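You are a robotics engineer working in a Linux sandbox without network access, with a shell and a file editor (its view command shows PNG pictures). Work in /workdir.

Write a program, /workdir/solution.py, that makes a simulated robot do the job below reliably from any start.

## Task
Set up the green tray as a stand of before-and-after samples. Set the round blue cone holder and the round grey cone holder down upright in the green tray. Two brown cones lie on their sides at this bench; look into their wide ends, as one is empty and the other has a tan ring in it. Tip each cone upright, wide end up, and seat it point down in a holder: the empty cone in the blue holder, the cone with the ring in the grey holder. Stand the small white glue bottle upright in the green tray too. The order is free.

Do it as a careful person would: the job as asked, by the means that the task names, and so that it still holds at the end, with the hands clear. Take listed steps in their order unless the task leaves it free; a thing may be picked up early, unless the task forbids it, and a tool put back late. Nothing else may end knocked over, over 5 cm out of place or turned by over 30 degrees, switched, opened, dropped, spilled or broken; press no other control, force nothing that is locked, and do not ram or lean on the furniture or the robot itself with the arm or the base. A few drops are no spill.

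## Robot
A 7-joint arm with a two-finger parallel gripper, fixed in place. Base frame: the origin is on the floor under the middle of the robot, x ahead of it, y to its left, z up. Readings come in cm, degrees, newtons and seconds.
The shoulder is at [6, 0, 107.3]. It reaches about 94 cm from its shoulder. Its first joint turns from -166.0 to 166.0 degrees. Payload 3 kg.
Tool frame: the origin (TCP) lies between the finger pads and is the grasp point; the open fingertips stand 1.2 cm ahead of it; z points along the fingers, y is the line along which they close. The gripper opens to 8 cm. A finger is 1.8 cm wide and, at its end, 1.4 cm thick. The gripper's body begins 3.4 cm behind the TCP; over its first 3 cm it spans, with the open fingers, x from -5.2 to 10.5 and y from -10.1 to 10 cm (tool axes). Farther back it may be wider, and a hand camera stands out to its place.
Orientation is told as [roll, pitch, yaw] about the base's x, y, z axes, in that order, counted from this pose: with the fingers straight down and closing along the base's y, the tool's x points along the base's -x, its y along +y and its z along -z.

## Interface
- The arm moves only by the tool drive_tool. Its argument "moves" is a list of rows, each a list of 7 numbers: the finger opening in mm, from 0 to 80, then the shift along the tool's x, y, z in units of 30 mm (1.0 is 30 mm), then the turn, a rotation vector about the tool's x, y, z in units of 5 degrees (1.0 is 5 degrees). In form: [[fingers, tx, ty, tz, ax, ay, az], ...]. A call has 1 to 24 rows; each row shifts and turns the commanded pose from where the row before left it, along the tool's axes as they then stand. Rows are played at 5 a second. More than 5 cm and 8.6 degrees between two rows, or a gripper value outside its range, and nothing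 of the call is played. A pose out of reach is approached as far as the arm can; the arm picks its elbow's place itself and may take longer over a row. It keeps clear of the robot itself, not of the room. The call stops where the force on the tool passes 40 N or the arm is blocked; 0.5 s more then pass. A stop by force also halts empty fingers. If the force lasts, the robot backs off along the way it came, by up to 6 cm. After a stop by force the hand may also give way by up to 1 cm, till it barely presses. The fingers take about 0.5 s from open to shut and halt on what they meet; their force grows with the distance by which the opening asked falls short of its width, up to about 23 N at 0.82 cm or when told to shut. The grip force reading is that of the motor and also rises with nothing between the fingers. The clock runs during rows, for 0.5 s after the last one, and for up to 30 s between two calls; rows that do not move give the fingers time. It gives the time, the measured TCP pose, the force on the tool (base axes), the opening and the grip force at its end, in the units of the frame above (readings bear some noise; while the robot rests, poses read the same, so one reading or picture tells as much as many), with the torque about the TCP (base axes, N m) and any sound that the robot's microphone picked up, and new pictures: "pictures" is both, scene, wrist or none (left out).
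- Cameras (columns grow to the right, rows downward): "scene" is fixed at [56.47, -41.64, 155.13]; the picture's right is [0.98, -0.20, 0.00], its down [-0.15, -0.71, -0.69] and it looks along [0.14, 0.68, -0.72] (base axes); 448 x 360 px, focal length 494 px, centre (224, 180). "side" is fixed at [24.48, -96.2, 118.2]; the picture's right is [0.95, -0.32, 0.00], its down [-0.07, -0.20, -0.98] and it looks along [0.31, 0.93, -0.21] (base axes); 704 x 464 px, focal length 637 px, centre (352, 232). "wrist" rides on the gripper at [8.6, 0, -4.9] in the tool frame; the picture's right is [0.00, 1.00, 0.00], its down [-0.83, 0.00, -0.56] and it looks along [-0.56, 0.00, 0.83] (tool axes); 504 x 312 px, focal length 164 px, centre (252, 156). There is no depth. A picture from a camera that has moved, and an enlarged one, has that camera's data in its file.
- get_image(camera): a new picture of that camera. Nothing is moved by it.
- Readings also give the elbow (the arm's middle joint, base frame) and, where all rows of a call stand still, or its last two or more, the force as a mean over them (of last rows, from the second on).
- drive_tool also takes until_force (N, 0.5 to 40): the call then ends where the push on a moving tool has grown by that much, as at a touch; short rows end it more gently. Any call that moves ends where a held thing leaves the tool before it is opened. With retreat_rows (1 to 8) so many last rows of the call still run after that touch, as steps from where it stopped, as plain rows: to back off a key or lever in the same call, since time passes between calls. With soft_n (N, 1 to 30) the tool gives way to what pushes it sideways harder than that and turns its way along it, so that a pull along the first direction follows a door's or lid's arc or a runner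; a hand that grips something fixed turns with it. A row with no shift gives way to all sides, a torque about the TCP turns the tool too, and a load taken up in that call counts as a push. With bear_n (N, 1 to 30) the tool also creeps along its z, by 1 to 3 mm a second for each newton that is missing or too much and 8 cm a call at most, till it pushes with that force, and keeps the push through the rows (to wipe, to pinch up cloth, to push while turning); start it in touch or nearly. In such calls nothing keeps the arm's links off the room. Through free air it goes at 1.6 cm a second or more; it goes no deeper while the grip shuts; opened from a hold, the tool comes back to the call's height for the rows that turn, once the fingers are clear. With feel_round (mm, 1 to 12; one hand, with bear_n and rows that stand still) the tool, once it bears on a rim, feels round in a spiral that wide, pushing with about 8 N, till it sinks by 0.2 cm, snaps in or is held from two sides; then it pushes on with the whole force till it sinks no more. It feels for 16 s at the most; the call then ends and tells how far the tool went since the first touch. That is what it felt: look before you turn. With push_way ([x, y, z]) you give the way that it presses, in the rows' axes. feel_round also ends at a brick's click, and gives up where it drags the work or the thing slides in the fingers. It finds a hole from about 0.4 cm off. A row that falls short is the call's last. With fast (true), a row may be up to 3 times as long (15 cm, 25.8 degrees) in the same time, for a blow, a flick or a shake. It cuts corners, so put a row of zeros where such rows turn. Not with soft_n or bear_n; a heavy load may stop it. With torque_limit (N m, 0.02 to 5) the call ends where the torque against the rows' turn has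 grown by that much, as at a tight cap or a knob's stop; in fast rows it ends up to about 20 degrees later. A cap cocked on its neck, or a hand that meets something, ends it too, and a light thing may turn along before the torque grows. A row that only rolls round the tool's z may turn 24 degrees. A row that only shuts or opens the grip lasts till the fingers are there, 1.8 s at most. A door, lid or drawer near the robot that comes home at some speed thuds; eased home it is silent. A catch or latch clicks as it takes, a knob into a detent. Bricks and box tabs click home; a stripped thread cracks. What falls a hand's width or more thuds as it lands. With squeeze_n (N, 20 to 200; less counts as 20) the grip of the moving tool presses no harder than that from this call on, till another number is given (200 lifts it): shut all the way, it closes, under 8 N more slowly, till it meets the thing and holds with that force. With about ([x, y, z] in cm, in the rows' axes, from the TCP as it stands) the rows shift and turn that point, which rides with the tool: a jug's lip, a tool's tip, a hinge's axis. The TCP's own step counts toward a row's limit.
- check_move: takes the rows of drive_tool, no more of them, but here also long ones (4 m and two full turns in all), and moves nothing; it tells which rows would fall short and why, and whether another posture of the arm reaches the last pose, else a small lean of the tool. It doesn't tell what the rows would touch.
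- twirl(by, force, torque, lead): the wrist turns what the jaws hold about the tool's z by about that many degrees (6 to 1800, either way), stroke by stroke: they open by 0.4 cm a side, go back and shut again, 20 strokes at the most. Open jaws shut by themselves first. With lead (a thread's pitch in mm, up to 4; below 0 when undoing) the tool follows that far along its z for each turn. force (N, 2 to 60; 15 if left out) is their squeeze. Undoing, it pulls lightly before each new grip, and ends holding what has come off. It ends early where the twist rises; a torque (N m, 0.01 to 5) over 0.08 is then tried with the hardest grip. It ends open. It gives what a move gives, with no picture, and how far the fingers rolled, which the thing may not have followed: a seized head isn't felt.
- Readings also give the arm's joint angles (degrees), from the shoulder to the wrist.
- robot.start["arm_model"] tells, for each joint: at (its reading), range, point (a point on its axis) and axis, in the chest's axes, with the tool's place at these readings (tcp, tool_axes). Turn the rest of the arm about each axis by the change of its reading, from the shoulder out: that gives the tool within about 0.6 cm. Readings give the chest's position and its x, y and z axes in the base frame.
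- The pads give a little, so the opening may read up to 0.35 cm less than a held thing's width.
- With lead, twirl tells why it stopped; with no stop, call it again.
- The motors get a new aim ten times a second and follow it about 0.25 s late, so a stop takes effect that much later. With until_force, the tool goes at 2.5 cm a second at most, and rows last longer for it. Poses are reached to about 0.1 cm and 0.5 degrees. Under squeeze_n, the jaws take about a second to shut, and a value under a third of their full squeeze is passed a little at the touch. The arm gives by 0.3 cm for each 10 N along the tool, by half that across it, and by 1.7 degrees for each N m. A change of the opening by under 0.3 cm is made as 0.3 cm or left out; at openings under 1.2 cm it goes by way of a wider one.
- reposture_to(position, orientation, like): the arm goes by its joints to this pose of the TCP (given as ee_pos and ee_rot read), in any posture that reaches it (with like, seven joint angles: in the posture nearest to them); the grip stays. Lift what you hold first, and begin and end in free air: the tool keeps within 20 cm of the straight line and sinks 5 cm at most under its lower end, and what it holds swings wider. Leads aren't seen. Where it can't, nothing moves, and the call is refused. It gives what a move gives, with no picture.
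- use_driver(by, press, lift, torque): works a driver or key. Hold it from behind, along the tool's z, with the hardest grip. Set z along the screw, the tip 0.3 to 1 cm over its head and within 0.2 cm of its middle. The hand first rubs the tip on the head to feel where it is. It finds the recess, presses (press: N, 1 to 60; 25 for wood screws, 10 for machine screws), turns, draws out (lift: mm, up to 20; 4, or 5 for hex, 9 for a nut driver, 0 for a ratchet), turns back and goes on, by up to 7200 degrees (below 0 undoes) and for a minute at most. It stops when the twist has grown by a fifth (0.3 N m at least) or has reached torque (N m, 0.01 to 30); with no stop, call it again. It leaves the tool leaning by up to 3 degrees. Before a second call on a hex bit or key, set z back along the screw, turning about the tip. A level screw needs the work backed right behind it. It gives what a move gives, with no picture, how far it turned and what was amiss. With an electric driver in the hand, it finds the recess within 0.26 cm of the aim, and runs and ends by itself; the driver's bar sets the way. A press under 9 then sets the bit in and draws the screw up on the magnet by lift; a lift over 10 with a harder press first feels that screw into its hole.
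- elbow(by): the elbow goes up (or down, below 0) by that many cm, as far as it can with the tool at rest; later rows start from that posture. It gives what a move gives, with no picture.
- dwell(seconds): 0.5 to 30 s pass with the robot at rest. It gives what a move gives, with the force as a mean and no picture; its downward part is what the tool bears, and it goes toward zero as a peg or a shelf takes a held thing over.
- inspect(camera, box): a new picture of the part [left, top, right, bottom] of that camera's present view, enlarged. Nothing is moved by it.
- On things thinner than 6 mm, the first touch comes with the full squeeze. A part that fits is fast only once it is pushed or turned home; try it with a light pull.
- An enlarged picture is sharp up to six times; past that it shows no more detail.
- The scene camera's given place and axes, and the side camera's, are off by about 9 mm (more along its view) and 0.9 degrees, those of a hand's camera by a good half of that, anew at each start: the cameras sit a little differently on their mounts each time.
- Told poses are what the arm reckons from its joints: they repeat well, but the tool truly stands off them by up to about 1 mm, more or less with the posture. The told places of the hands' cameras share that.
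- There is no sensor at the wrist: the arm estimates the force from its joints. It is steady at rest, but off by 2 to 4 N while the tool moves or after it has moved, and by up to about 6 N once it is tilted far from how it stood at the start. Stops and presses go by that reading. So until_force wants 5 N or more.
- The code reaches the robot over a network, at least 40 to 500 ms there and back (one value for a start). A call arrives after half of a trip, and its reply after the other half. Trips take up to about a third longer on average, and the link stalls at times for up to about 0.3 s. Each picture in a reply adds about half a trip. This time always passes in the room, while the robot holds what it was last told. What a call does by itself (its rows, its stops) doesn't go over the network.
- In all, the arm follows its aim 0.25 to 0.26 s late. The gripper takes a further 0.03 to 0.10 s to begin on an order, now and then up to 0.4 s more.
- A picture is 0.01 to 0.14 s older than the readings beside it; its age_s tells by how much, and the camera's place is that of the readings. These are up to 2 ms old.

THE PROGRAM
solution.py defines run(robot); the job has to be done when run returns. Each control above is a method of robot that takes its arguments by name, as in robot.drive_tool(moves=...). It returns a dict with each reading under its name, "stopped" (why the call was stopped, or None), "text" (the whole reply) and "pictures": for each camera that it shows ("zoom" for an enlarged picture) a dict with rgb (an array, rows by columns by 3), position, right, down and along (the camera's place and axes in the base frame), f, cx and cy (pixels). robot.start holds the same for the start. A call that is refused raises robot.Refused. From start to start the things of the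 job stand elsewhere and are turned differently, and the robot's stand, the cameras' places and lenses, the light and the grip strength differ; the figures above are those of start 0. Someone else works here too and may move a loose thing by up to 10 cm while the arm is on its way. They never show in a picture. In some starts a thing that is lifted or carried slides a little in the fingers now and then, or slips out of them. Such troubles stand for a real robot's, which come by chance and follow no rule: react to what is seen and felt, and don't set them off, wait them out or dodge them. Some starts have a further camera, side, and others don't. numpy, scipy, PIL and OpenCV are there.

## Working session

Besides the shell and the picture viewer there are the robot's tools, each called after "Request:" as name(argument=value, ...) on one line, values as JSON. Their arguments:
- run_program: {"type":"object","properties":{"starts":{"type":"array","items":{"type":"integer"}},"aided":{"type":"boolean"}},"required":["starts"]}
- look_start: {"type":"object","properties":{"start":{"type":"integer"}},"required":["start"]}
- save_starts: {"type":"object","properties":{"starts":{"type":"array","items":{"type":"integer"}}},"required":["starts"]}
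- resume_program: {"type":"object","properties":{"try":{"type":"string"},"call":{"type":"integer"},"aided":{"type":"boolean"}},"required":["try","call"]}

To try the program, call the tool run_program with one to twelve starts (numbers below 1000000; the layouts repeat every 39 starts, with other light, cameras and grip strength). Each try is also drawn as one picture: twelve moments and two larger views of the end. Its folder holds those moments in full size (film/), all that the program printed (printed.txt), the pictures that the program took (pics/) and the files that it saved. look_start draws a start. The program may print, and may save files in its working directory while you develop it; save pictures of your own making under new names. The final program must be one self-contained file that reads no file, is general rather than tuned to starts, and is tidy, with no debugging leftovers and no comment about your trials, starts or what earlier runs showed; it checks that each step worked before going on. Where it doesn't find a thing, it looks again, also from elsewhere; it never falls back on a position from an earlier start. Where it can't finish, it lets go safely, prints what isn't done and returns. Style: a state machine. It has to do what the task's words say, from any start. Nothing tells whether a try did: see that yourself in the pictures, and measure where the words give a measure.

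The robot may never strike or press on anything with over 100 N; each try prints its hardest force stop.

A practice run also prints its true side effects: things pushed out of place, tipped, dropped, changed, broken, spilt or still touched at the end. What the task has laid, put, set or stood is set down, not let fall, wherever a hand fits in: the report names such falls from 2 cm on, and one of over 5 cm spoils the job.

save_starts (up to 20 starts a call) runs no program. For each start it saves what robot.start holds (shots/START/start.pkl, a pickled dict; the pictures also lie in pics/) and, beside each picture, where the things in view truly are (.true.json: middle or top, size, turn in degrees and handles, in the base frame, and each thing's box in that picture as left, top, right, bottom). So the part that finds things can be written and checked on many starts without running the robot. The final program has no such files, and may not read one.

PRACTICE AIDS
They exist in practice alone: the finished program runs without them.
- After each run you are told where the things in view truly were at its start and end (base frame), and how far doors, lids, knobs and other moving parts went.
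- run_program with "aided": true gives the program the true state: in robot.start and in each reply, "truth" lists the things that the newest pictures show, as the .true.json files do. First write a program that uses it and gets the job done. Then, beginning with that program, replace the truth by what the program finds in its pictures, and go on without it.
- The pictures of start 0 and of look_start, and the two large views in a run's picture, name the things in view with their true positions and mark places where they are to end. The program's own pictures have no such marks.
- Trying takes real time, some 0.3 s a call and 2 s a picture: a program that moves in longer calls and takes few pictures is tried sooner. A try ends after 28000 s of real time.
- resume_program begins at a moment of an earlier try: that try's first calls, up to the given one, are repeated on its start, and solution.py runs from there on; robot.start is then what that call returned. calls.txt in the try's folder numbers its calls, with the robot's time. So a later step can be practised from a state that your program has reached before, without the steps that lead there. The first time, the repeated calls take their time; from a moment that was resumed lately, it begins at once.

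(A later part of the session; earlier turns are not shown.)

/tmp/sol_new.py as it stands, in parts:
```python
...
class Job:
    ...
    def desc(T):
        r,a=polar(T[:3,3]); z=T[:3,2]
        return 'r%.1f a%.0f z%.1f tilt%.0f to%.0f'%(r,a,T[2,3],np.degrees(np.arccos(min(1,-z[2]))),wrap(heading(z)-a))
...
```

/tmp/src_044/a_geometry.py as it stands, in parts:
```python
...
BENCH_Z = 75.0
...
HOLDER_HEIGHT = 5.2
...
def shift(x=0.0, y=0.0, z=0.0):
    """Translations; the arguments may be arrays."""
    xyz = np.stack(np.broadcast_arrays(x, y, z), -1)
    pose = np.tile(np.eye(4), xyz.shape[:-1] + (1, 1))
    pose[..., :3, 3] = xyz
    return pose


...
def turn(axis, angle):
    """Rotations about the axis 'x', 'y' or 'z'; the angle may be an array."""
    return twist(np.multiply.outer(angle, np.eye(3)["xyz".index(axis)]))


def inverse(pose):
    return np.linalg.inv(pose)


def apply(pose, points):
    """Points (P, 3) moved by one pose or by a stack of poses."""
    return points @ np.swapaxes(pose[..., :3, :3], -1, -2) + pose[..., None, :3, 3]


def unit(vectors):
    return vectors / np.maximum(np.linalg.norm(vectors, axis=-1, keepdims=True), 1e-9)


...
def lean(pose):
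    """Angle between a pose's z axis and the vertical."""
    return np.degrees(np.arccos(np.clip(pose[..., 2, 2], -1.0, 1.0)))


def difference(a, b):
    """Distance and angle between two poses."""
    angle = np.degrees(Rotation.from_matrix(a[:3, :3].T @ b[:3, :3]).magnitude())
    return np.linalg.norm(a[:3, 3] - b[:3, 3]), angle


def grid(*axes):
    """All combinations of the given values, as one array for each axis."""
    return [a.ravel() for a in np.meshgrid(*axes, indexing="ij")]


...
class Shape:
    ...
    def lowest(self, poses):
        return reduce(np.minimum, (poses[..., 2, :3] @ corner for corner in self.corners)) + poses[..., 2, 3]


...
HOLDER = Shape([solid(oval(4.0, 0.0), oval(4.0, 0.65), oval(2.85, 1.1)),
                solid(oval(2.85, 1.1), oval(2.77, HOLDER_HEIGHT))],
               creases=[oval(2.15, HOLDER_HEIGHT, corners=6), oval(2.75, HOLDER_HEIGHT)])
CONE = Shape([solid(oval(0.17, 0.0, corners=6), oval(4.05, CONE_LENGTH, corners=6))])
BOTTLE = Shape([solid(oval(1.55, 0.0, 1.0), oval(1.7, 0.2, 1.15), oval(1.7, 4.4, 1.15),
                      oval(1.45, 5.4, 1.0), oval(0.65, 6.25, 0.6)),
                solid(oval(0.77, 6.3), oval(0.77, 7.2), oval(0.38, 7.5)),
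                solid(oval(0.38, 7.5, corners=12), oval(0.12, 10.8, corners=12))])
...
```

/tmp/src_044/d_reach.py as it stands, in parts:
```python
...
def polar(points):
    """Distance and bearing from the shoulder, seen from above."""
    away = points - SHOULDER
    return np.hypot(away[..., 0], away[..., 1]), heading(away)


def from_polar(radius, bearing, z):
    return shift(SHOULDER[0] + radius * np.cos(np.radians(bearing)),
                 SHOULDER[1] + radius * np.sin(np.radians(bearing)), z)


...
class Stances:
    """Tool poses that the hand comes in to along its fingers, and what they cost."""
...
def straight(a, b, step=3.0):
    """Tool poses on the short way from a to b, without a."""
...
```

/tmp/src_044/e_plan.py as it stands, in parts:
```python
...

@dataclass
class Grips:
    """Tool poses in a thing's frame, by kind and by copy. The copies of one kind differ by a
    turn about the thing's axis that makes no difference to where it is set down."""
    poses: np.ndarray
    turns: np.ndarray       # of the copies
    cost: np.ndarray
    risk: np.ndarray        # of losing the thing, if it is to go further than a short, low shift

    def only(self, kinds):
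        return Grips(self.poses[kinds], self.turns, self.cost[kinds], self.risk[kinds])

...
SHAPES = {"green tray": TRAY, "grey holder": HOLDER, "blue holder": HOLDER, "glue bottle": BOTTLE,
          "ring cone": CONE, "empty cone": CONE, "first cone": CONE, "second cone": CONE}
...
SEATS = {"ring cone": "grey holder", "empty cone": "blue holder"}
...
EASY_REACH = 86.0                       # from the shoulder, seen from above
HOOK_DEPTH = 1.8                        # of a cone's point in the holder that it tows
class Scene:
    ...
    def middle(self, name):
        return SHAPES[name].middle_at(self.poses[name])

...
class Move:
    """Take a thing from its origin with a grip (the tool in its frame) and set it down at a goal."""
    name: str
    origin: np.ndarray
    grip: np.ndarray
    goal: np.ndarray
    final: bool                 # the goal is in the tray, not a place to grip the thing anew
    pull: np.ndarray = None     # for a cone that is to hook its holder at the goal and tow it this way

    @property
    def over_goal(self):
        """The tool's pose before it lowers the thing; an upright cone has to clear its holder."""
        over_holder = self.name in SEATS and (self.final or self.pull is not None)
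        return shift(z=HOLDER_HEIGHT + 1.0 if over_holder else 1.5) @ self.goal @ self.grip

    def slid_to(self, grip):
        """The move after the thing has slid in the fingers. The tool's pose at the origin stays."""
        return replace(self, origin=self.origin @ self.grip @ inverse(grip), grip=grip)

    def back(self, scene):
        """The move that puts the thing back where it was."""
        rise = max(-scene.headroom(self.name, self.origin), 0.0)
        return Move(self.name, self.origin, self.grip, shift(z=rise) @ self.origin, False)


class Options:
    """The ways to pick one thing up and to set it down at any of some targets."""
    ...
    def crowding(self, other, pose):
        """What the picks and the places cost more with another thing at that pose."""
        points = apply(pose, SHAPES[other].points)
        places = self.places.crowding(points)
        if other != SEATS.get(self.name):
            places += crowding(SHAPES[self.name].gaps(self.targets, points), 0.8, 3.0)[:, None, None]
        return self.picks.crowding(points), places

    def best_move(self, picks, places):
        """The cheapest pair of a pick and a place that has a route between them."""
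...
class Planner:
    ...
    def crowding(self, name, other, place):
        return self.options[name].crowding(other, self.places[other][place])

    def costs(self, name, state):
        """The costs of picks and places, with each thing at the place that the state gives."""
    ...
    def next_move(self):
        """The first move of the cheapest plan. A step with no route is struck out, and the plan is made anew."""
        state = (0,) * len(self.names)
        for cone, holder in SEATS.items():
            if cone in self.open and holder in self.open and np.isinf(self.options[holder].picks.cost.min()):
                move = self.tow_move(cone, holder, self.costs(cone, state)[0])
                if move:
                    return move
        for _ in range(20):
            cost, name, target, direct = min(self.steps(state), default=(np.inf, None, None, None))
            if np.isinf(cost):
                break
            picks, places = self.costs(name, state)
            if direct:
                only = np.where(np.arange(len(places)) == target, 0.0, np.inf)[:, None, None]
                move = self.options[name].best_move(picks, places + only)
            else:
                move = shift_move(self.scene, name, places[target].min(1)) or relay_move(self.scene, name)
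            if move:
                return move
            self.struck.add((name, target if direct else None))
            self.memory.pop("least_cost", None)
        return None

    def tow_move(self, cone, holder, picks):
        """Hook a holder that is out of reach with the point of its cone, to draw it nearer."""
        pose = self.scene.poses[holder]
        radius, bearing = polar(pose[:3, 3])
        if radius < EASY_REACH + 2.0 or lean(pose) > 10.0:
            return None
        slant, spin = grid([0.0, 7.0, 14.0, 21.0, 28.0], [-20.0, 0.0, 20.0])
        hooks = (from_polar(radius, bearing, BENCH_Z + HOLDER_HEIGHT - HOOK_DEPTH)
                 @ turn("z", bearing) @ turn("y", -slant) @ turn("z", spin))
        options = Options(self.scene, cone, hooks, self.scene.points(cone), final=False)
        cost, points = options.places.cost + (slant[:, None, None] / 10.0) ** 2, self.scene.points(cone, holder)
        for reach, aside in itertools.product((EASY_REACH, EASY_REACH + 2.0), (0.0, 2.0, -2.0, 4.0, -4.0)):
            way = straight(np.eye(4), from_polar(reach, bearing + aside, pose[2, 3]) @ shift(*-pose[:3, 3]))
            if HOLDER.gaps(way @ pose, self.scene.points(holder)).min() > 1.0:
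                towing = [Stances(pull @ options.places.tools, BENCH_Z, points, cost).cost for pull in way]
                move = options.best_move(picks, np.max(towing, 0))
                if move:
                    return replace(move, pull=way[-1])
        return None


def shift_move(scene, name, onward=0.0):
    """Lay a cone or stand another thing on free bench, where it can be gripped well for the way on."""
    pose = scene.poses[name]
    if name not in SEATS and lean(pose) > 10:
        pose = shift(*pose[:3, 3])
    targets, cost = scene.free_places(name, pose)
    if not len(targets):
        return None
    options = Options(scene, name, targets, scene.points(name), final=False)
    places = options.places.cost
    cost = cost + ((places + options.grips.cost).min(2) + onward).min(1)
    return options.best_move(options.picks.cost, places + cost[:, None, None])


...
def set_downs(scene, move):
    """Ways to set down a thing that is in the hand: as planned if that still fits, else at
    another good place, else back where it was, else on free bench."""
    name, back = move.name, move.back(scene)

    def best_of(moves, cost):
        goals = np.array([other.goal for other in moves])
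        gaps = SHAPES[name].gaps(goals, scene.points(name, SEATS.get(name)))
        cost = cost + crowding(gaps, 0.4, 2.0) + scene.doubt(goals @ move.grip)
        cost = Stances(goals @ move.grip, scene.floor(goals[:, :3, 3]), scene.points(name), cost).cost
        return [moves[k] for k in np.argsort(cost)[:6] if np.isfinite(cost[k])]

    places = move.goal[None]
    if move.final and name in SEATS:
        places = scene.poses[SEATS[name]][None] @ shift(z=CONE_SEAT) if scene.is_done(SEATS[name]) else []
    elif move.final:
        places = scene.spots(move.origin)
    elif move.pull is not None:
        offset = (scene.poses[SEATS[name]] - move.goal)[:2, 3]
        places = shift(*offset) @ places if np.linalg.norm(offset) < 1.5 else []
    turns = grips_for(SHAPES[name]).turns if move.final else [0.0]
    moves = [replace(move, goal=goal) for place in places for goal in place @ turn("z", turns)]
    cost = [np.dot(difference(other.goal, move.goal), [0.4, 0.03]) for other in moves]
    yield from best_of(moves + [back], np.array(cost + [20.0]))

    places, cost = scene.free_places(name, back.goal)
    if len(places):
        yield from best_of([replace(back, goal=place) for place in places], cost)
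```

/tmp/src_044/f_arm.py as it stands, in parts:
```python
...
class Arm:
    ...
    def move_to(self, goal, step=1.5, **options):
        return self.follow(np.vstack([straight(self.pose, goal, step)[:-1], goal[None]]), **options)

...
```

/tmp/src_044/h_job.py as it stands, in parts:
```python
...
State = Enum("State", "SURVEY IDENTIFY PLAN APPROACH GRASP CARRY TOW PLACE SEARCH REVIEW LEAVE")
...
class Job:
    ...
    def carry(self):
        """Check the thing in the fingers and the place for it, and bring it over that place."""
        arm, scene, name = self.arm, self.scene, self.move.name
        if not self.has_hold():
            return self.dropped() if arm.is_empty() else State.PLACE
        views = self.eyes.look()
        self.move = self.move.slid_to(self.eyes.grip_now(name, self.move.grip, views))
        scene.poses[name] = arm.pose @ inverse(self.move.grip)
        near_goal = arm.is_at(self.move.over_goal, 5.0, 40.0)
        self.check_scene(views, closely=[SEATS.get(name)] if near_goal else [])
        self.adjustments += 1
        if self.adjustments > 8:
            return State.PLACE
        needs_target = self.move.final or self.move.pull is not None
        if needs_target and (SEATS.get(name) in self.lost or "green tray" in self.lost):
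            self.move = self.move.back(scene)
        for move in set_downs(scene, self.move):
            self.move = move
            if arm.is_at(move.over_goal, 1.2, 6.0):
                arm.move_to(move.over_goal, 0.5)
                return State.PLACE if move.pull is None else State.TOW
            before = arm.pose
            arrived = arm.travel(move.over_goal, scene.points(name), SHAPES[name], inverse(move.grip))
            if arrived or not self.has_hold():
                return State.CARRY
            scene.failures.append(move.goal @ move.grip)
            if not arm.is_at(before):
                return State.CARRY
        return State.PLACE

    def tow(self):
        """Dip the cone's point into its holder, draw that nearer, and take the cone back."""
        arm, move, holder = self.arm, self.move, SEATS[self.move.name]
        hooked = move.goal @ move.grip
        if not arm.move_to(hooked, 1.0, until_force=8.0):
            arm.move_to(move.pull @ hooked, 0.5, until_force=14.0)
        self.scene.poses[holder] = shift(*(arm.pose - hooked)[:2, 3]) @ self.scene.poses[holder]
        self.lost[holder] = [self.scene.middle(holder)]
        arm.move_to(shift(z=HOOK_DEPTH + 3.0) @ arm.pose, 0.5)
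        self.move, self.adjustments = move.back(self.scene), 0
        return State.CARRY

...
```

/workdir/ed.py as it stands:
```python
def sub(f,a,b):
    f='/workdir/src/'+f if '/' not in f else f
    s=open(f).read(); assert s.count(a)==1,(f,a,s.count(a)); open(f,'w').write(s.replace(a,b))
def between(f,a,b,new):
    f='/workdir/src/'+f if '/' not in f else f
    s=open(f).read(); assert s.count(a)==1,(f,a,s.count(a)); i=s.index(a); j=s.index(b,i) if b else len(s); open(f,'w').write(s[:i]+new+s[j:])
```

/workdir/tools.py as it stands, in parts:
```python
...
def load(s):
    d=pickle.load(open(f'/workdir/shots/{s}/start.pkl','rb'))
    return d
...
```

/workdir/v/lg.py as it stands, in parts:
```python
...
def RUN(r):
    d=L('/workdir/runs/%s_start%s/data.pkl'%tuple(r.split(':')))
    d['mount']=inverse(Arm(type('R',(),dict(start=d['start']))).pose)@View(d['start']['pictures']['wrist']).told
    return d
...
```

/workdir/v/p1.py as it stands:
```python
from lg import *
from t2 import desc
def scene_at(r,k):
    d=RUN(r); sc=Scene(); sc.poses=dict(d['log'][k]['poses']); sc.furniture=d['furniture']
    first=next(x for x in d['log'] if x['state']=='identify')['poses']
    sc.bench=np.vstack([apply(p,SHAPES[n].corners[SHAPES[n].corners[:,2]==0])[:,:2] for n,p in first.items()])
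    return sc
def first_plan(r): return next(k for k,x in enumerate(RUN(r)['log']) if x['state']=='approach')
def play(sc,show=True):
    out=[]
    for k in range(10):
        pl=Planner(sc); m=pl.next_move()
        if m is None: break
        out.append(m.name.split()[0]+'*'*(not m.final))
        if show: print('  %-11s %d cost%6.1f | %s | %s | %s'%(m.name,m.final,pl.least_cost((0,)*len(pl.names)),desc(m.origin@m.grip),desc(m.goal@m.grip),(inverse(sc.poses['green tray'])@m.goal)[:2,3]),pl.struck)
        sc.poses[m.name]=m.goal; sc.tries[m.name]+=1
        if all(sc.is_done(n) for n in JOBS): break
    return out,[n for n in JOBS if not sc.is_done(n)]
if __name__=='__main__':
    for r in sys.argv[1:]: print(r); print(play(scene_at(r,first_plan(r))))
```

```bash
cd /workdir && export OMP_NUM_THREADS=1 OPENBLAS_NUM_THREADS=1 && cat > v/k2.py <<'EOF'
from p1 import *
r='037:31'; sc=scene_at(r,first_plan(r)); pose=sc.poses['glue bottle']
f=sc.furniture; n=f[np.linalg.norm((f-pose[:3,3])[:,:2],axis=1)<14]
R=turn('z',45.)[:3,:3]; l=(n-pose[:3,3])@R.T
for z in np.unique(l[:,2].round(1))[:5]:
    s=l[np.abs(l[:,2]-z)<0.05]; print(z,[(y,round(s[(s[:,1]>=y)&(s[:,1]<y+3),0].min(initial=99),1)) for y in range(-12,12,3)])
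d=RUN(r); print([ (t['name'],t.get('centre'),t.get('size')) for t in (d['log'][3]['truth'] or [])])
EOF
cd v && python k2.py; cd ..; sed -n 40,122p src/c_find.py; python - <<'EOF'
import json,glob
for f in glob.glob('/workdir/shots/*/pics/*scene.true.json')[:60]:
    T=json.load(open(f)); T=T if isinstance(T,list) else T.get('things',T)
    for t in T:
        if 'wall' in t['name'] or 'board' in t['name'] or 'panel' in t['name']: print(f,t); break
EOF
```

```text
0.5 [(-12, np.float64(1.5)), (-9, np.float64(1.5)), (-6, np.float64(1.5)), (-3, np.float64(1.5)), (0, np.float64(2.6)), (3, np.float64(3.6)), (6, np.float64(4.7)), (9, np.float64(99.0))]
2.0 [(-12, np.float64(1.5)), (-9, np.float64(1.5)), (-6, np.float64(1.5)), (-3, np.float64(1.5)), (0, np.float64(2.6)), (3, np.float64(3.6)), (6, np.float64(4.7)), (9, np.float64(99.0))]
3.5 [(-12, np.float64(1.5)), (-9, np.float64(1.5)), (-6, np.float64(1.5)), (-3, np.float64(1.5)), (0, np.float64(2.6)), (3, np.float64(3.6)), (6, np.float64(4.7)), (9, np.float64(99.0))]
5.0 [(-12, np.float64(1.5)), (-9, np.float64(1.5)), (-6, np.float64(1.5)), (-3, np.float64(1.5)), (0, np.float64(2.6)), (3, np.float64(3.6)), (6, np.float64(4.7)), (9, np.float64(99.0))]
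6.5 [(-12, np.float64(1.5)), (-9, np.float64(1.5)), (-6, np.float64(1.5)), (-3, np.float64(1.5)), (0, np.float64(2.6)), (3, np.float64(3.6)), (6, np.float64(4.7)), (9, np.float64(99.0))]
[('cone holder', [89.4, 35.2, 77.6], [8.4, 8.0, 5.2]), ('green packing tray', None, [22.8, 27.8]), ('cone holder', [62.9, 16.3, 77.6], [8.4, 8.0, 5.2]), ('brown cone', [70.6, 6.7, 76.8], [8.2, 7.1, 9.9]), ('blue cone holder', None, [3.6, 3.6]), ('finished cone', [46.9, 36.2, 77.2], [8.2, 7.1, 9.9]), ('grey cone holder', None, [3.6, 3.6]), ('glue bottle', [99.4, 5.8, 80.4], [3.4, 2.3, 10.8]), ('green packing tray', [55.8, 37.5, 77.5], [25.0, 30.0, 5.0])]

def rough_poses(shape, colour, rests, views, tiles, floor):
    """The best matches of a shape's outline and colour, within square tiles of 6 cm."""
    offsets = box(*[np.arange(-3.0, 3.0, 0.4)] * 2, [0.0])
    height = shape.middle_at(rests[0]) * UP
    core, surround = oval(0.12 * shape.radius, 0.0, corners=5), oval(1.1 * shape.radius, 0.0, corners=8)
    matches = []
    for tile in tiles:
        spots = tile + offsets
        spots[:, 2] = floor(spots)
        likeness = mean_likeness(views, colour, spots[:, None] + height + core)[0].mean(1)
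        if shape in BORDER_COLOURS:
            likeness -= mean_likeness(views, colour, spots[:, None] + height + surround)[0].mean(1) ** 2
        spots, likeness = spots[likeness > 0.4], likeness[likeness > 0.4]
        seeing = [view for view in views if view.frames(view.project(spots + height)).any()]
        for rest in rests if seeing else []:
            pose, edge, seen = shift(*spots[0]) @ rest, 0.0, 0.0
            for view in seeing:
                scale = view.scale(spots[0] + height)
                points, normals = outline(view, shape, pose, 0.7 * scale)
                pixels = view.project(apply(pose, points) + (spots - spots[0])[:, None])
                across = np.round(heading(normals) / 22.5).astype(int) % 8
                edges = view.edge_map(int(np.clip(0.28 * scale, 1, 4)))[(across, *view.cells(pixels))]
                framed = view.frames(pixels)
                edge, seen = edge + (edges * framed).mean(1), seen + framed.mean(1)
            score = edge / (seen + 1.5) * likeness ** 0.3       # a match counts more if more pictures show it
            matches.append((score.max(), shift(*spots[score.argmax()]) @ rest))
    return [pose for _, pose in sorted(matches, key=lambda match: -match[0])]


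def colour_share(shape, colour, pose, views, blockers):
    """How much of what shows of a shape has its colour; a half if nothing shows."""
    inner = apply(pose, shape.middle + 0.6 * (shape.points[::4] - shape.middle))
    likeness, count = mean_likeness(views, colour, inner, blockers)
    return likeness[count > 0].mean() if count.any() else 0.5


def search(shape, colour, rests, views, tiles, floor, blockers, tries=8, **fitting):
    """Good fits of a shape at different places in the tiles, the best first."""
    tried, fits = [], []
    for pose in rough_poses(shape, colour, rests, views, tiles, floor):
        middle = shape.middle_at(pose)
        if (sum(np.linalg.norm(middle - other) < 4.0 for other in tried) >= 2
                or any(other.gaps(there[None], middle[None])[0] < 1.0 for other, there in blockers)):
            continue
        tried.append(middle)
        fit = refine(shape, pose, views, blockers, **fitting)
        fit.support *= min(1.0, 2.0 * colour_share(shape, colour, fit.pose, views, blockers))
        fit.support *= min(1.0, np.sqrt(fit.count / 50))        # a short outline fits by chance more easily
        fits.append(fit)
        if len(tried) == tries:
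            break
    distinct = []
    for fit in sorted(fits, key=lambda fit: -fit.support):
        middles = [shape.middle_at(other.pose) for other in (fit, *distinct)]
        if fit.share > 0.5 and all(np.linalg.norm(middles[0] - other) > 4.0 for other in middles[1:]):
            distinct.append(fit)
    return distinct


def find_furniture(views, blockers):
    """Points round the tall wooden walls and the black bag that rise from the bench, a cell wide of them."""
    step, levels = 1.5, BENCH_Z + np.arange(0.5, 46.0, 1.5)

    def rise(colour, widest, least):
        """For each cell whose foot has the colour in all pictures, how many levels over it have it too."""
        feet = bench_grid(step, BENCH_Z + widest)
        taken = np.abs(polar(feet)[0] - 75.0) < 33.0
        shown = np.array([view.shows(feet[taken], blockers) for view in views])
        alike = np.array([view.likeness(colour, feet[taken]) > least for view in views])
        taken[taken] = (shown.sum(0) > 1) & (alike | ~shown).all(0)
        taken = ndimage.binary_opening(ndimage.binary_closing(taken), np.ones((3, 3)))
        columns = feet[taken][:, None] * (1 - UP) + np.maximum(levels, BENCH_Z + widest)[:, None] * UP
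        likeness, count = mean_likeness(views, colour, columns)
        heights = np.zeros(taken.shape)
        heights[taken] = np.logical_and.accumulate((likeness > 0.45) | (count == 0), axis=1).sum(1)
        return heights

    wall = ndimage.binary_dilation(rise(WOOD, 0.5, 0.02) * step > 15.0, np.ones((3, 3)))
    heights = np.where(wall, len(levels), np.minimum(rise(BLACK, 6.5, 0.15), BAG_HEIGHT / step))
    filled = np.arange(len(levels)) < heights[..., None]
    row, column, level = np.nonzero(filled & ~ndimage.binary_erosion(filled, border_value=1))
    return bench_grid(step, 0.0)[row, column] + levels[level, None] * UP
```

```bash
cd /workdir && export OMP_NUM_THREADS=1 OPENBLAS_NUM_THREADS=1 && cat > /tmp/e2.py <<'EOF'
from ed import *
sub('e_plan.py', '''@dataclass
class Move:
''', '''@dataclass
class Tow:
    """How a cone draws a thing nearer that stands out of reach."""
    name: str
    hook: np.ndarray            # the cone's pose, counted from the thing's foot
    pull: np.ndarray


@dataclass
class Move:
''')
sub('e_plan.py', '''    pull: np.ndarray = None     # for a cone that is to hook its holder at the goal and tow it this way

    @property
    def over_goal(self):
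        """The tool's pose before it lowers the thing; an upright cone has to clear its holder."""
        over_holder = self.name in SEATS and (self.final or self.pull is not None)
        return shift(z=HOLDER_HEIGHT + 1.0 if over_holder else 1.5) @ self.goal @ self.grip
''', '''    tow: Tow = None             # for a cone that is not set down at the goal, but hooks a thing there

    @property
    def target(self):
        """The thing that a cone is brought to, if any."""
        return self.tow.name if self.tow else SEATS.get(self.name) if self.final else None

    @property
    def over_goal(self):
        """The tool's pose before it lowers the thing; a cone has to clear a holder."""
        return shift(z=HOLDER_HEIGHT + 1.0 if self.target in SEATS.values() else 1.5) @ self.goal @ self.grip
''')
between('e_plan.py', '''        for cone, holder in SEATS.items():
            if cone in self.open and holder in self.open''', '''        for _ in range(20):''', '''        for cone, name in [*SEATS.items(), *itertools.product(reversed(SEATS), ["glue bottle"])]:
            if cone in self.open and name in self.open and np.isinf(self.options[name].picks.cost.min()):
                move = tow_move(self.scene, cone, name)
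                if move:
                    return move
''')
between('e_plan.py', '''    def tow_move(self, cone, holder, picks):''', '''def shift_move(''', '''
def hooks_on(shape):
    """Poses of a cone that hook a thing, counted from its foot with x away from the robot, and their
    costs. The cone's point dips into a holder; its flank lies low behind a bottle."""
    if shape is HOLDER:
        slant, spin = grid([0.0, 7.0, 14.0, 21.0, 28.0], [-20.0, 0.0, 20.0])
        return shift(z=HOLDER_HEIGHT - HOOK_DEPTH) @ turn("y", -slant) @ turn("z", spin), (slant / 10.0) ** 2
    side, aside, spin = grid([1.0, -1.0], np.arange(50.0, 76.0, 4.0), np.arange(0.0, 60.0, 15.0))
    return (turn("z", side * aside) @ shift(2.0, -2.5 * side, 0.5) @ turn("z", 65.0 * side + 50.0 * side)
            @ turn("y", 62.0) @ turn("z", spin)), (aside / 25.0) ** 2


def tow_move(scene, cone, name):
    """Hook a thing that is out of reach with a cone, to draw it nearer."""
    shape, pose = SHAPES[name], scene.poses[name]
    radius, bearing = polar(pose[:3, 3])
    if radius < EASY_REACH + 2.0 or lean(pose) > 10.0:
        return None
    foot, (hooks, cost) = shift(*pose[:3, 3]), hooks_on(shape)
    options = Options(scene, cone, foot @ turn("z", bearing) @ hooks, scene.points(cone), final=False)
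    cost, points = options.places.cost + cost[:, None, None], scene.points(cone, name)
    for reach, aside in itertools.product((EASY_REACH + 2.0, EASY_REACH), (0.0, 2.0, -2.0, 4.0, -4.0)):
        way = straight(np.eye(4), from_polar(reach, bearing + aside, pose[2, 3]) @ inverse(foot))
        gaps = shape.gaps(way @ pose, scene.points(name))
        if gaps.min() > min(1.0, shape.gaps(pose[None], scene.points(name))[0] - 0.5):
            towing = [Stances(pull @ options.places.tools, BENCH_Z, points, cost).cost for pull in way]
            move = options.best_move(options.picks.cost, np.max(towing, 0))
            if move:
                return replace(move, tow=Tow(name, inverse(foot) @ move.goal, way[-1]))
    return None


''')
sub('e_plan.py', '''    elif move.pull is not None:
        offset = (scene.poses[SEATS[name]] - move.goal)[:2, 3]
        places = shift(*offset) @ places if np.linalg.norm(offset) < 1.5 else []
''', '''    elif move.tow:
        hook = shift(*scene.poses[move.target][:3, 3]) @ move.tow.hook
        places = [hook] if difference(hook, move.goal)[0] < 1.5 else []
''')
sub('e_plan.py','scene.points(name, SEATS.get(name)))\n        cost = cost + crowding(gaps, 0.4','scene.points(name, move.target))\n        cost = cost + crowding(gaps, 0.4')
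sub('h_job.py','closely=[SEATS.get(name)] if near_goal','closely=[self.move.target] if near_goal')
sub('h_job.py','''        needs_target = self.move.final or self.move.pull is not None
        if needs_target and (SEATS.get(name) in self.lost or "green tray" in self.lost):
''','''        if self.move.target in self.lost or self.move.final and "green tray" in self.lost:
''')
sub('h_job.py','State.PLACE if move.pull is None else State.TOW','State.TOW if move.tow else State.PLACE')
between('h_job.py','''        """Dip the cone's point into its holder''','''        self.move, self.adjustments = move.back(self.scene), 0''','''        """Hook the far thing with the cone, draw it nearer, and take the cone back."""
        arm, move, name = self.arm, self.move, self.move.target
        hooked = move.goal @ move.grip
        if not arm.move_to(hooked, 1.0, until_force=8.0):
            arm.move_to(move.tow.pull @ hooked, 0.5, until_force=14.0)
        drawn = (arm.pose - hooked)[:2, 3]
        self.scene.poses[name] = shift(*drawn) @ self.scene.poses[name]
        self.lost[name] = [self.scene.middle(name)]
        arm.move_to(shift(*-0.8 * unit(drawn)) @ arm.pose, 0.5)
        arm.move_to(shift(z=HOOK_DEPTH + 3.0) @ arm.pose, 0.5)
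''')
EOF
PYTHONPATH=. python /tmp/e2.py; bash mk.sh; cat ed.py; cat > v/k3.py <<'EOF'
from p1 import *
r='037:31'; sc=scene_at(r,first_plan(r)); pose=sc.poses['glue bottle']; rad,b=polar(pose[:3,3])
hooks,c=hooks_on(BOTTLE); H=shift(*pose[:3,3])@turn('z',b)@hooks
print(hooks[0][:3,2:], CONE.gaps(H,apply(pose,BOTTLE.points)).round(1), CONE.gaps(H,sc.furniture).round(1),(CONE.lowest(H)-75).round(1))
for cone in ('empty cone','ring cone'):
    m=tow_move(sc,cone,'glue bottle'); print(m and (desc(m.origin@m.grip),desc(m.goal@m.grip),m.tow))
EOF
cd v; python k3.py
```

```text
def sub(f,a,b):
    f='/workdir/src/'+f if '/' not in f else f
    s=open(f).read(); assert s.count(a)==1,(f,a,s.count(a)); open(f,'w').write(s.replace(a,b))
def between(f,a,b,new):
    f='/workdir/src/'+f if '/' not in f else f
    s=open(f).read(); assert s.count(a)==1,(f,a,s.count(a)); i=s.index(a); j=s.index(b,i) if b else len(s); open(f,'w').write(s[:i]+new+s[j:])
[[-0.85  3.2 ]
 [ 0.23 -0.07]
 [ 0.47  0.5 ]] [-1.3 -1.3 -1.5 -1.5 -1.5 -1.5 -1.5 -1.5 -1.5 -1.5 -1.5 -1.5 -1.5 -1.5 -1.7 -1.7 -1.7 -1.7 -1.7 -1.7 -1.7 -1.7 -1.7 -1.7 -1.7 -1.7 -1.7 -1.7 -1.6 -1.4 -1.4 -1.4 -1.4 -1.4 -1.4 -1.6 -1.4 -1.4 -1.4
 -1.4 -1.4 -1.3 -1.4 -1.4 -1.4 -1.4 -1.4 -1.5 -1.4 -1.4 -1.4 -1.4 -1.4 -1.4 -1.4 -1.4] [ 1.1  1.1  0.9  1.   1.1  1.1  1.1  1.   1.1  1.   1.   1.1  1.   1.   1.   1.1  1.   1.2  0.9  1.   0.9  1.2  0.9  1.   0.9  1.2  0.7  1.  -0.3 -0.3 -0.4 -0.5 -0.3 -0.3 -0.3 -0.5 -0.2 -0.2 -0.5
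 -0.3 -0.2 -0.2 -0.5 -0.3 -0.2 -0.2 -0.4 -0.2 -0.2 -0.2 -0.4 -0.4 -0.4 -0.2 -0.4 -0.4] [0.3 0.4 0.4 0.4 0.3 0.4 0.4 0.4 0.3 0.4 0.4 0.4 0.3 0.4 0.4 0.4 0.3 0.4 0.4 0.4 0.3 0.4 0.4 0.4 0.3 0.4 0.4 0.4 0.3 0.4 0.4 0.4 0.3 0.4 0.4 0.4 0.3 0.4 0.4 0.4 0.3 0.4 0.4 0.4 0.3 0.4 0.4 0.4 0.3
 0.4 0.4 0.4 0.3 0.4 0.4 0.4]
('r66.4 tilt 45 to  96 st 0.5 q7 -174', 'r88.7 tilt 37 to  10 st 0.5 q7   27', Tow(name='glue bottle', hook=array([[-0.5 ,  0.06, -0.87,  3.2 ],
       [-0.41, -0.9 ,  0.18,  0.12],
       [-0.76,  0.44,  0.47,  0.5 ],
       [ 0.  ,  0.  ,  0.  ,  1.  ]]), pull=array([[ 1.  ,  0.  ,  0.  , -5.7 ],
       [ 0.  ,  1.  ,  0.  , -0.35],
       [ 0.  ,  0.  ,  1.  ,  0.  ],
       [ 0.  ,  0.  ,  0.  ,  1.  ]])))
('r58.9 tilt 39 to 148 st 1.6 q7 -203', 'r88.5 tilt 40 to  29 st 1.2 q7   15', Tow(name='glue bottle', hook=array([[-0.5 , -0.07, -0.87,  3.2 ],
       [-0.16, -0.97,  0.18,  0.12],
       [-0.85,  0.23,  0.47,  0.5 ],
       [ 0.  ,  0.  ,  0.  ,  1.  ]]), pull=array([[ 1.  ,  0.  ,  0.  , -5.7 ],
       [ 0.  ,  1.  ,  0.  , -0.35],
       [ 0.  ,  0.  ,  1.  ,  0.  ],
       [ 0.  ,  0.  ,  0.  ,  1.  ]])))
```

```bash
cd /workdir && export OMP_NUM_THREADS=1 OPENBLAS_NUM_THREADS=1 && python - <<'EOF'
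from ed import *
sub('e_plan.py','turn("z", 65.0 * side + 50.0 * side)','turn("z", 65.0 * side)')
EOF
bash mk.sh; cd v; python k3.py
```

```text
[[-0.37  3.2 ]
 [ 0.8  -0.07]
 [ 0.47  0.5 ]] [0.6 0.6 0.5 0.6 0.6 0.6 0.5 0.6 0.5 0.6 0.5 0.6 0.5 0.5 0.5 0.5 0.5 0.6 0.6 0.5 0.5 0.5 0.6 0.5 0.5 0.6 0.5 0.5 0.2 0.3 0.2 0.3 0.2 0.2 0.3 0.4 0.2 0.2 0.3 0.4 0.2 0.2 0.2 0.3 0.3 0.3 0.3 0.3 0.3
 0.3 0.3 0.4 0.4 0.2 0.4 0.4] [ 1.5  1.4  1.5  1.5  1.5  1.6  1.7  1.6  1.5  1.6  1.6  1.5  1.8  1.8  1.8  1.8  2.   2.   2.   2.   2.1  2.2  2.2  2.2  1.9  2.2  2.2  2.2 -0.5 -0.7 -0.5 -0.6 -0.6 -0.4 -0.4 -0.5 -0.4 -0.4 -0.5
 -0.5 -0.5 -0.7 -0.4 -0.5 -0.8 -0.8 -0.6 -0.8 -1.  -0.9 -1.  -1.  -1.4 -1.3 -1.3 -1.3] [0.3 0.4 0.4 0.4 0.3 0.4 0.4 0.4 0.3 0.4 0.4 0.4 0.3 0.4 0.4 0.4 0.3 0.4 0.4 0.4 0.3 0.4 0.4 0.4 0.3 0.4 0.4 0.4 0.3 0.4 0.4 0.4 0.3 0.4 0.4 0.4 0.3 0.4 0.4 0.4 0.3 0.4 0.4 0.4 0.3 0.4 0.4 0.4 0.3
 0.4 0.4 0.4 0.3 0.4 0.4 0.4]
('r66.4 tilt 39 to  87 st 0.6 q7 -174', 'r89.9 tilt 40 to  -0 st 1.5 q7   73', Tow(name='glue bottle', hook=array([[-0.52, -0.49, -0.7 ,  2.87],
       [ 0.07, -0.84,  0.54,  1.41],
       [-0.85,  0.23,  0.47,  0.5 ],
       [ 0.  ,  0.  ,  0.  ,  1.  ]]), pull=array([[ 1.  ,  0.  ,  0.  , -5.7 ],
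       [ 0.  ,  1.  ,  0.  , -0.35],
       [ 0.  ,  0.  ,  1.  ,  0.  ],
       [ 0.  ,  0.  ,  0.  ,  1.  ]])))
('r58.9 tilt 39 to 148 st 1.6 q7 -203', 'r89.9 tilt 40 to  -0 st 1.5 q7   73', Tow(name='glue bottle', hook=array([[-0.52, -0.49, -0.7 ,  2.87],
       [ 0.07, -0.84,  0.54,  1.41],
       [-0.85,  0.23,  0.47,  0.5 ],
       [ 0.  ,  0.  ,  0.  ,  1.  ]]), pull=array([[ 1.  ,  0.  ,  0.  , -5.7 ],
       [ 0.  ,  1.  ,  0.  , -0.35],
       [ 0.  ,  0.  ,  1.  ,  0.  ],
       [ 0.  ,  0.  ,  0.  ,  1.  ]])))
```

```bash
cd /workdir && export OMP_NUM_THREADS=1 OPENBLAS_NUM_THREADS=1 && cat > /tmp/e3.py <<'EOF'
from ed import *
between('e_plan.py', '''def hooks_on(shape):''', '''def shift_move(''', '''def hooks_on(shape):
    """Poses of a cone, counted from a thing's foot, at which it can draw the thing along -x, and their
    costs. The cone's point dips into a holder; its flank lies low behind a bottle."""
    if shape is HOLDER:
        slant, spin = grid([0.0, 7.0, 14.0, 21.0, 28.0], [-20.0, 0.0, 20.0])
        return shift(z=HOLDER_HEIGHT - HOOK_DEPTH) @ turn("y", -slant) @ turn("z", spin), (slant / 10.0) ** 2
    side, askew, spin = grid([1.0, -1.0], np.arange(0.0, 37.0, 6.0), np.arange(0.0, 60.0, 15.0))
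    return (turn("z", side * askew) @ shift(2.0, -2.5 * side, 0.5) @ turn("z", 65.0 * side)
            @ turn("y", 62.0) @ turn("z", spin)), (askew / 15.0) ** 2


def tow_move(scene, cone, name):
    """Hook a thing that is out of reach with a cone, to draw it nearer."""
    shape, pose = SHAPES[name], scene.poses[name]
    radius, bearing = polar(pose[:3, 3])
    if radius < EASY_REACH + 2.0 or lean(pose) > 10.0:
        return None
    foot, (hooks, cost) = shift(*pose[:3, 3]), hooks_on(shape)
    least = min(1.0, shape.gaps(pose[None], scene.points(name))[0] - 0.5)
    for reach, drift in itertools.product((EASY_REACH, EASY_REACH + 2.0), (0.0, 20.0, -20.0, 40.0, -40.0)):
        away = turn("z", bearing + drift)
        way = straight(np.eye(4), shift(*(reach - radius) / np.cos(np.radians(drift)) * away[:3, 0]))
        if shape.gaps(way @ pose, scene.points(name)).min() > least:
            options = Options(scene, cone, foot @ away @ hooks, scene.points(cone), final=False)
            towing = [Stances(pull @ options.places.tools, BENCH_Z, scene.points(cone, name),
                              options.places.cost + cost[:, None, None]).cost for pull in way]
            move = options.best_move(options.picks.cost, np.max(towing, 0))
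            if move:
                return replace(move, tow=Tow(name, inverse(foot) @ move.goal, way[-1]))
    return None


''')
EOF
PYTHONPATH=. python /tmp/e3.py; bash mk.sh; cd v; python k3.py | tail -16
```

```text
 -1.1 -0.9 -0.9 -1.1 -1.1 -0.9 -0.7 -0.9 -0.9 -0.5 -0.7 -0.6 -0.6 -0.5 -0.5 -0.7 -0.5] [0.3 0.4 0.4 0.4 0.3 0.4 0.4 0.4 0.3 0.4 0.4 0.4 0.3 0.4 0.4 0.4 0.3 0.4 0.4 0.4 0.3 0.4 0.4 0.4 0.3 0.4 0.4 0.4 0.3 0.4 0.4 0.4 0.3 0.4 0.4 0.4 0.3 0.4 0.4 0.4 0.3 0.4 0.4 0.4 0.3 0.4 0.4 0.4 0.3
 0.4 0.4 0.4 0.3 0.4 0.4 0.4]
('r66.4 tilt 39 to  87 st 0.6 q7 -174', 'r89.7 tilt 40 to   2 st 1.2 q7   73', Tow(name='glue bottle', hook=array([[-0.52, -0.46, -0.72,  2.82],
       [ 0.05, -0.86,  0.51,  1.51],
       [-0.85,  0.23,  0.47,  0.5 ],
       [ 0.  ,  0.  ,  0.  ,  1.  ]]), pull=array([[ 1.  ,  0.  ,  0.  , -7.3 ],
       [ 0.  ,  1.  ,  0.  , -6.92],
       [ 0.  ,  0.  ,  1.  ,  0.  ],
       [ 0.  ,  0.  ,  0.  ,  1.  ]])))
('r58.9 tilt 34 to 137 st 1.8 q7 -203', 'r89.7 tilt 39 to  14 st 2.2 q7   61', Tow(name='glue bottle', hook=array([[-0.52, -0.46, -0.72,  2.82],
       [ 0.05, -0.86,  0.51,  1.51],
       [-0.85,  0.23,  0.47,  0.5 ],
       [ 0.  ,  0.  ,  0.  ,  1.  ]]), pull=array([[ 1.  ,  0.  ,  0.  , -7.3 ],
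       [ 0.  ,  1.  ,  0.  , -6.92],
       [ 0.  ,  0.  ,  1.  ,  0.  ],
       [ 0.  ,  0.  ,  0.  ,  1.  ]])))
```

Request:
run_program(starts=[31,70])

```text
start 31: the program crashed; ended at 829 s after 487 calls; force stops 0; side effects: none; picture: runs/046_start31/film.png
truly, at the start (base frame, cm): cone holder middle [89.4, 35.2, 77.6], turned 83.0 degrees; green packing tray top [55.8, 37.5, 75.4], turned -45.0 degrees; cone holder middle [62.9, 16.3, 77.6], turned -45.0 degrees; brown cone middle [70.6, 6.7, 76.8], turned 30.0 degrees; blue cone holder top [89.4, 35.2, 75.5], turned 83.0 degrees; finished cone middle [46.9, 36.2, 77.2], turned 130.0 degrees; grey cone holder top [62.9, 16.3, 75.5], turned -45.0 degrees; glue bottle middle [99.4, 5.8, 80.4], turned -50.0 degrees; green packing tray middle [55.8, 37.5, 77.5], turned -45.0 degrees; backpack strap middle [26.4, 42.3, 67.6]; black backpack middle [42.7, 62.8, 82.5], turned -45.0 degrees
truly, at the end (base frame, cm): cone holder middle [61.6, 43.3, 78.0], turned 104.0 degrees; green packing tray top [55.9, 37.5, 75.4], turned -45.0 degrees; cone holder middle [59.8, 33.6, 78.0], turned -28.0 degrees; brown cone middle [71.8, 7.3, 76.8], turned 24.0 degrees; blue cone holder top [61.6, 43.3, 75.9], turned 104.0 degrees; finished cone middle [46.5, 36.4, 77.2], turned 124.0 degrees; grey cone holder top [59.8, 33.6, 75.9], turned -28.0 degrees; glue bottle middle [94.4, -0.9, 80.4], turned -5.0 degrees; tan ring middle [93.4, -10.6, 77.5], turned -162.0 degrees; tan ring middle [92.3, -12.3, 77.1], turned -119.0 degrees; tan ring middle [90.6, -14.8, 75.8], turned 124.0 degrees; tan ring middle [97.2, -7.4, 77.3], turned 146.0 degrees; tan ring middle [97.7, -7.3, 75.8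], turned -107.0 degrees; tan ring middle [101.9, -2.8, 78.4], turned 155.0 degrees
truly, parts that move: drill feed lever turns from 0 (shut) to 75 (open) degrees: -0 at the start, -0 to -0 on the way, -0 at the end; drill quill slides from 0 (shut) to 46 (open) mm: -0 at the start, -0 to -0 on the way, -0 at the end; drill switch turns from -12 (shut) to 12 (open) degrees: -12 at the start, -12 to -12 on the way, -12 at the end; drill chuck turns from 0 (shut) to 360 (open) degrees: 0 at the start, 0 to 0 on the way, 0 at the end
Not in place: ring cone, empty cone, glue bottle
Traceback (most recent call last):
  File "solution.py", line 1985, in run
    finally: pickle.dump(dict(start=robot.start,log=LOG,furniture=job.scene.furniture),open('data.pkl','wb'))
             ~~~~~~~~~~~^^^^^^^^^^^^^^^^^^^^^^^^^^^^^^^^^^^^^^^^^^^^^^^^^^^^^^^^^^^^^^^^^^^^^^^^^^^^^^^^^^^^^
_pickle.PicklingError: Can't pickle <class '<run_path>.Tow'>: import of module '<run_path>' failed

start 70: the program ran to its end; ended at 281 s after 134 calls; force stops 0; side effects: none; picture: runs/046_start70/film.png
truly, at the start (base frame, cm): cone holder middle [89.4, 35.2, 77.6], turned 83.0 degrees; green packing tray top [55.8, 37.5, 75.4], turned -45.0 degrees; cone holder middle [62.9, 16.3, 77.6], turned -45.0 degrees; brown cone middle [70.6, 6.7, 76.8], turned 30.0 degrees; blue cone holder top [89.4, 35.2, 75.5], turned 83.0 degrees; finished cone middle [46.9, 36.2, 77.2], turned 130.0 degrees; grey cone holder top [62.9, 16.3, 75.5], turned -45.0 degrees; glue bottle middle [99.4, 5.8, 80.4], turned -50.0 degrees
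truly, at the end (base frame, cm): cone holder middle [61.7, 43.3, 78.0], turned 103.0 degrees; green packing tray top [55.8, 37.5, 75.4], turned -45.0 degrees; cone holder middle [54.0, 27.7, 78.0], turned -91.0 degrees; brown cone middle [61.7, 43.3, 80.8], turned 103.0 degrees; blue cone holder top [61.7, 43.3, 75.9], turned 103.0 degrees; finished cone middle [54.0, 27.7, 80.8], turned -151.0 degrees; grey cone holder top [54.0, 27.7, 75.9], turned -91.0 degrees; glue bottle middle [99.4, 5.8, 80.4], turned -50.0 degrees; tan ring middle [93.4, -10.6, 77.5], turned -162.0 degrees; tan ring middle [92.3, -12.3, 77.1], turned -119.0 degrees; tan ring middle [90.6, -14.8, 75.8], turned 124.0 degrees; tan ring middle [97.2, -7.4, 77.3], turned 146.0 degrees; tan ring middle [97.7, -7.3, 75.8], turned -107.0 degrees; tan ring middle [101.9, -2.8, 78.4], turned 155.0 degrees; tan ring middle [104.2, -1.5, 81.0], turned 56.0 degrees
truly, parts that move: drill feed lever turns from 0 (shut) to 75 (open) degrees: -0 at the start, -0 to -0 on the way, -0 at the end
Not in place: glue bottle
```

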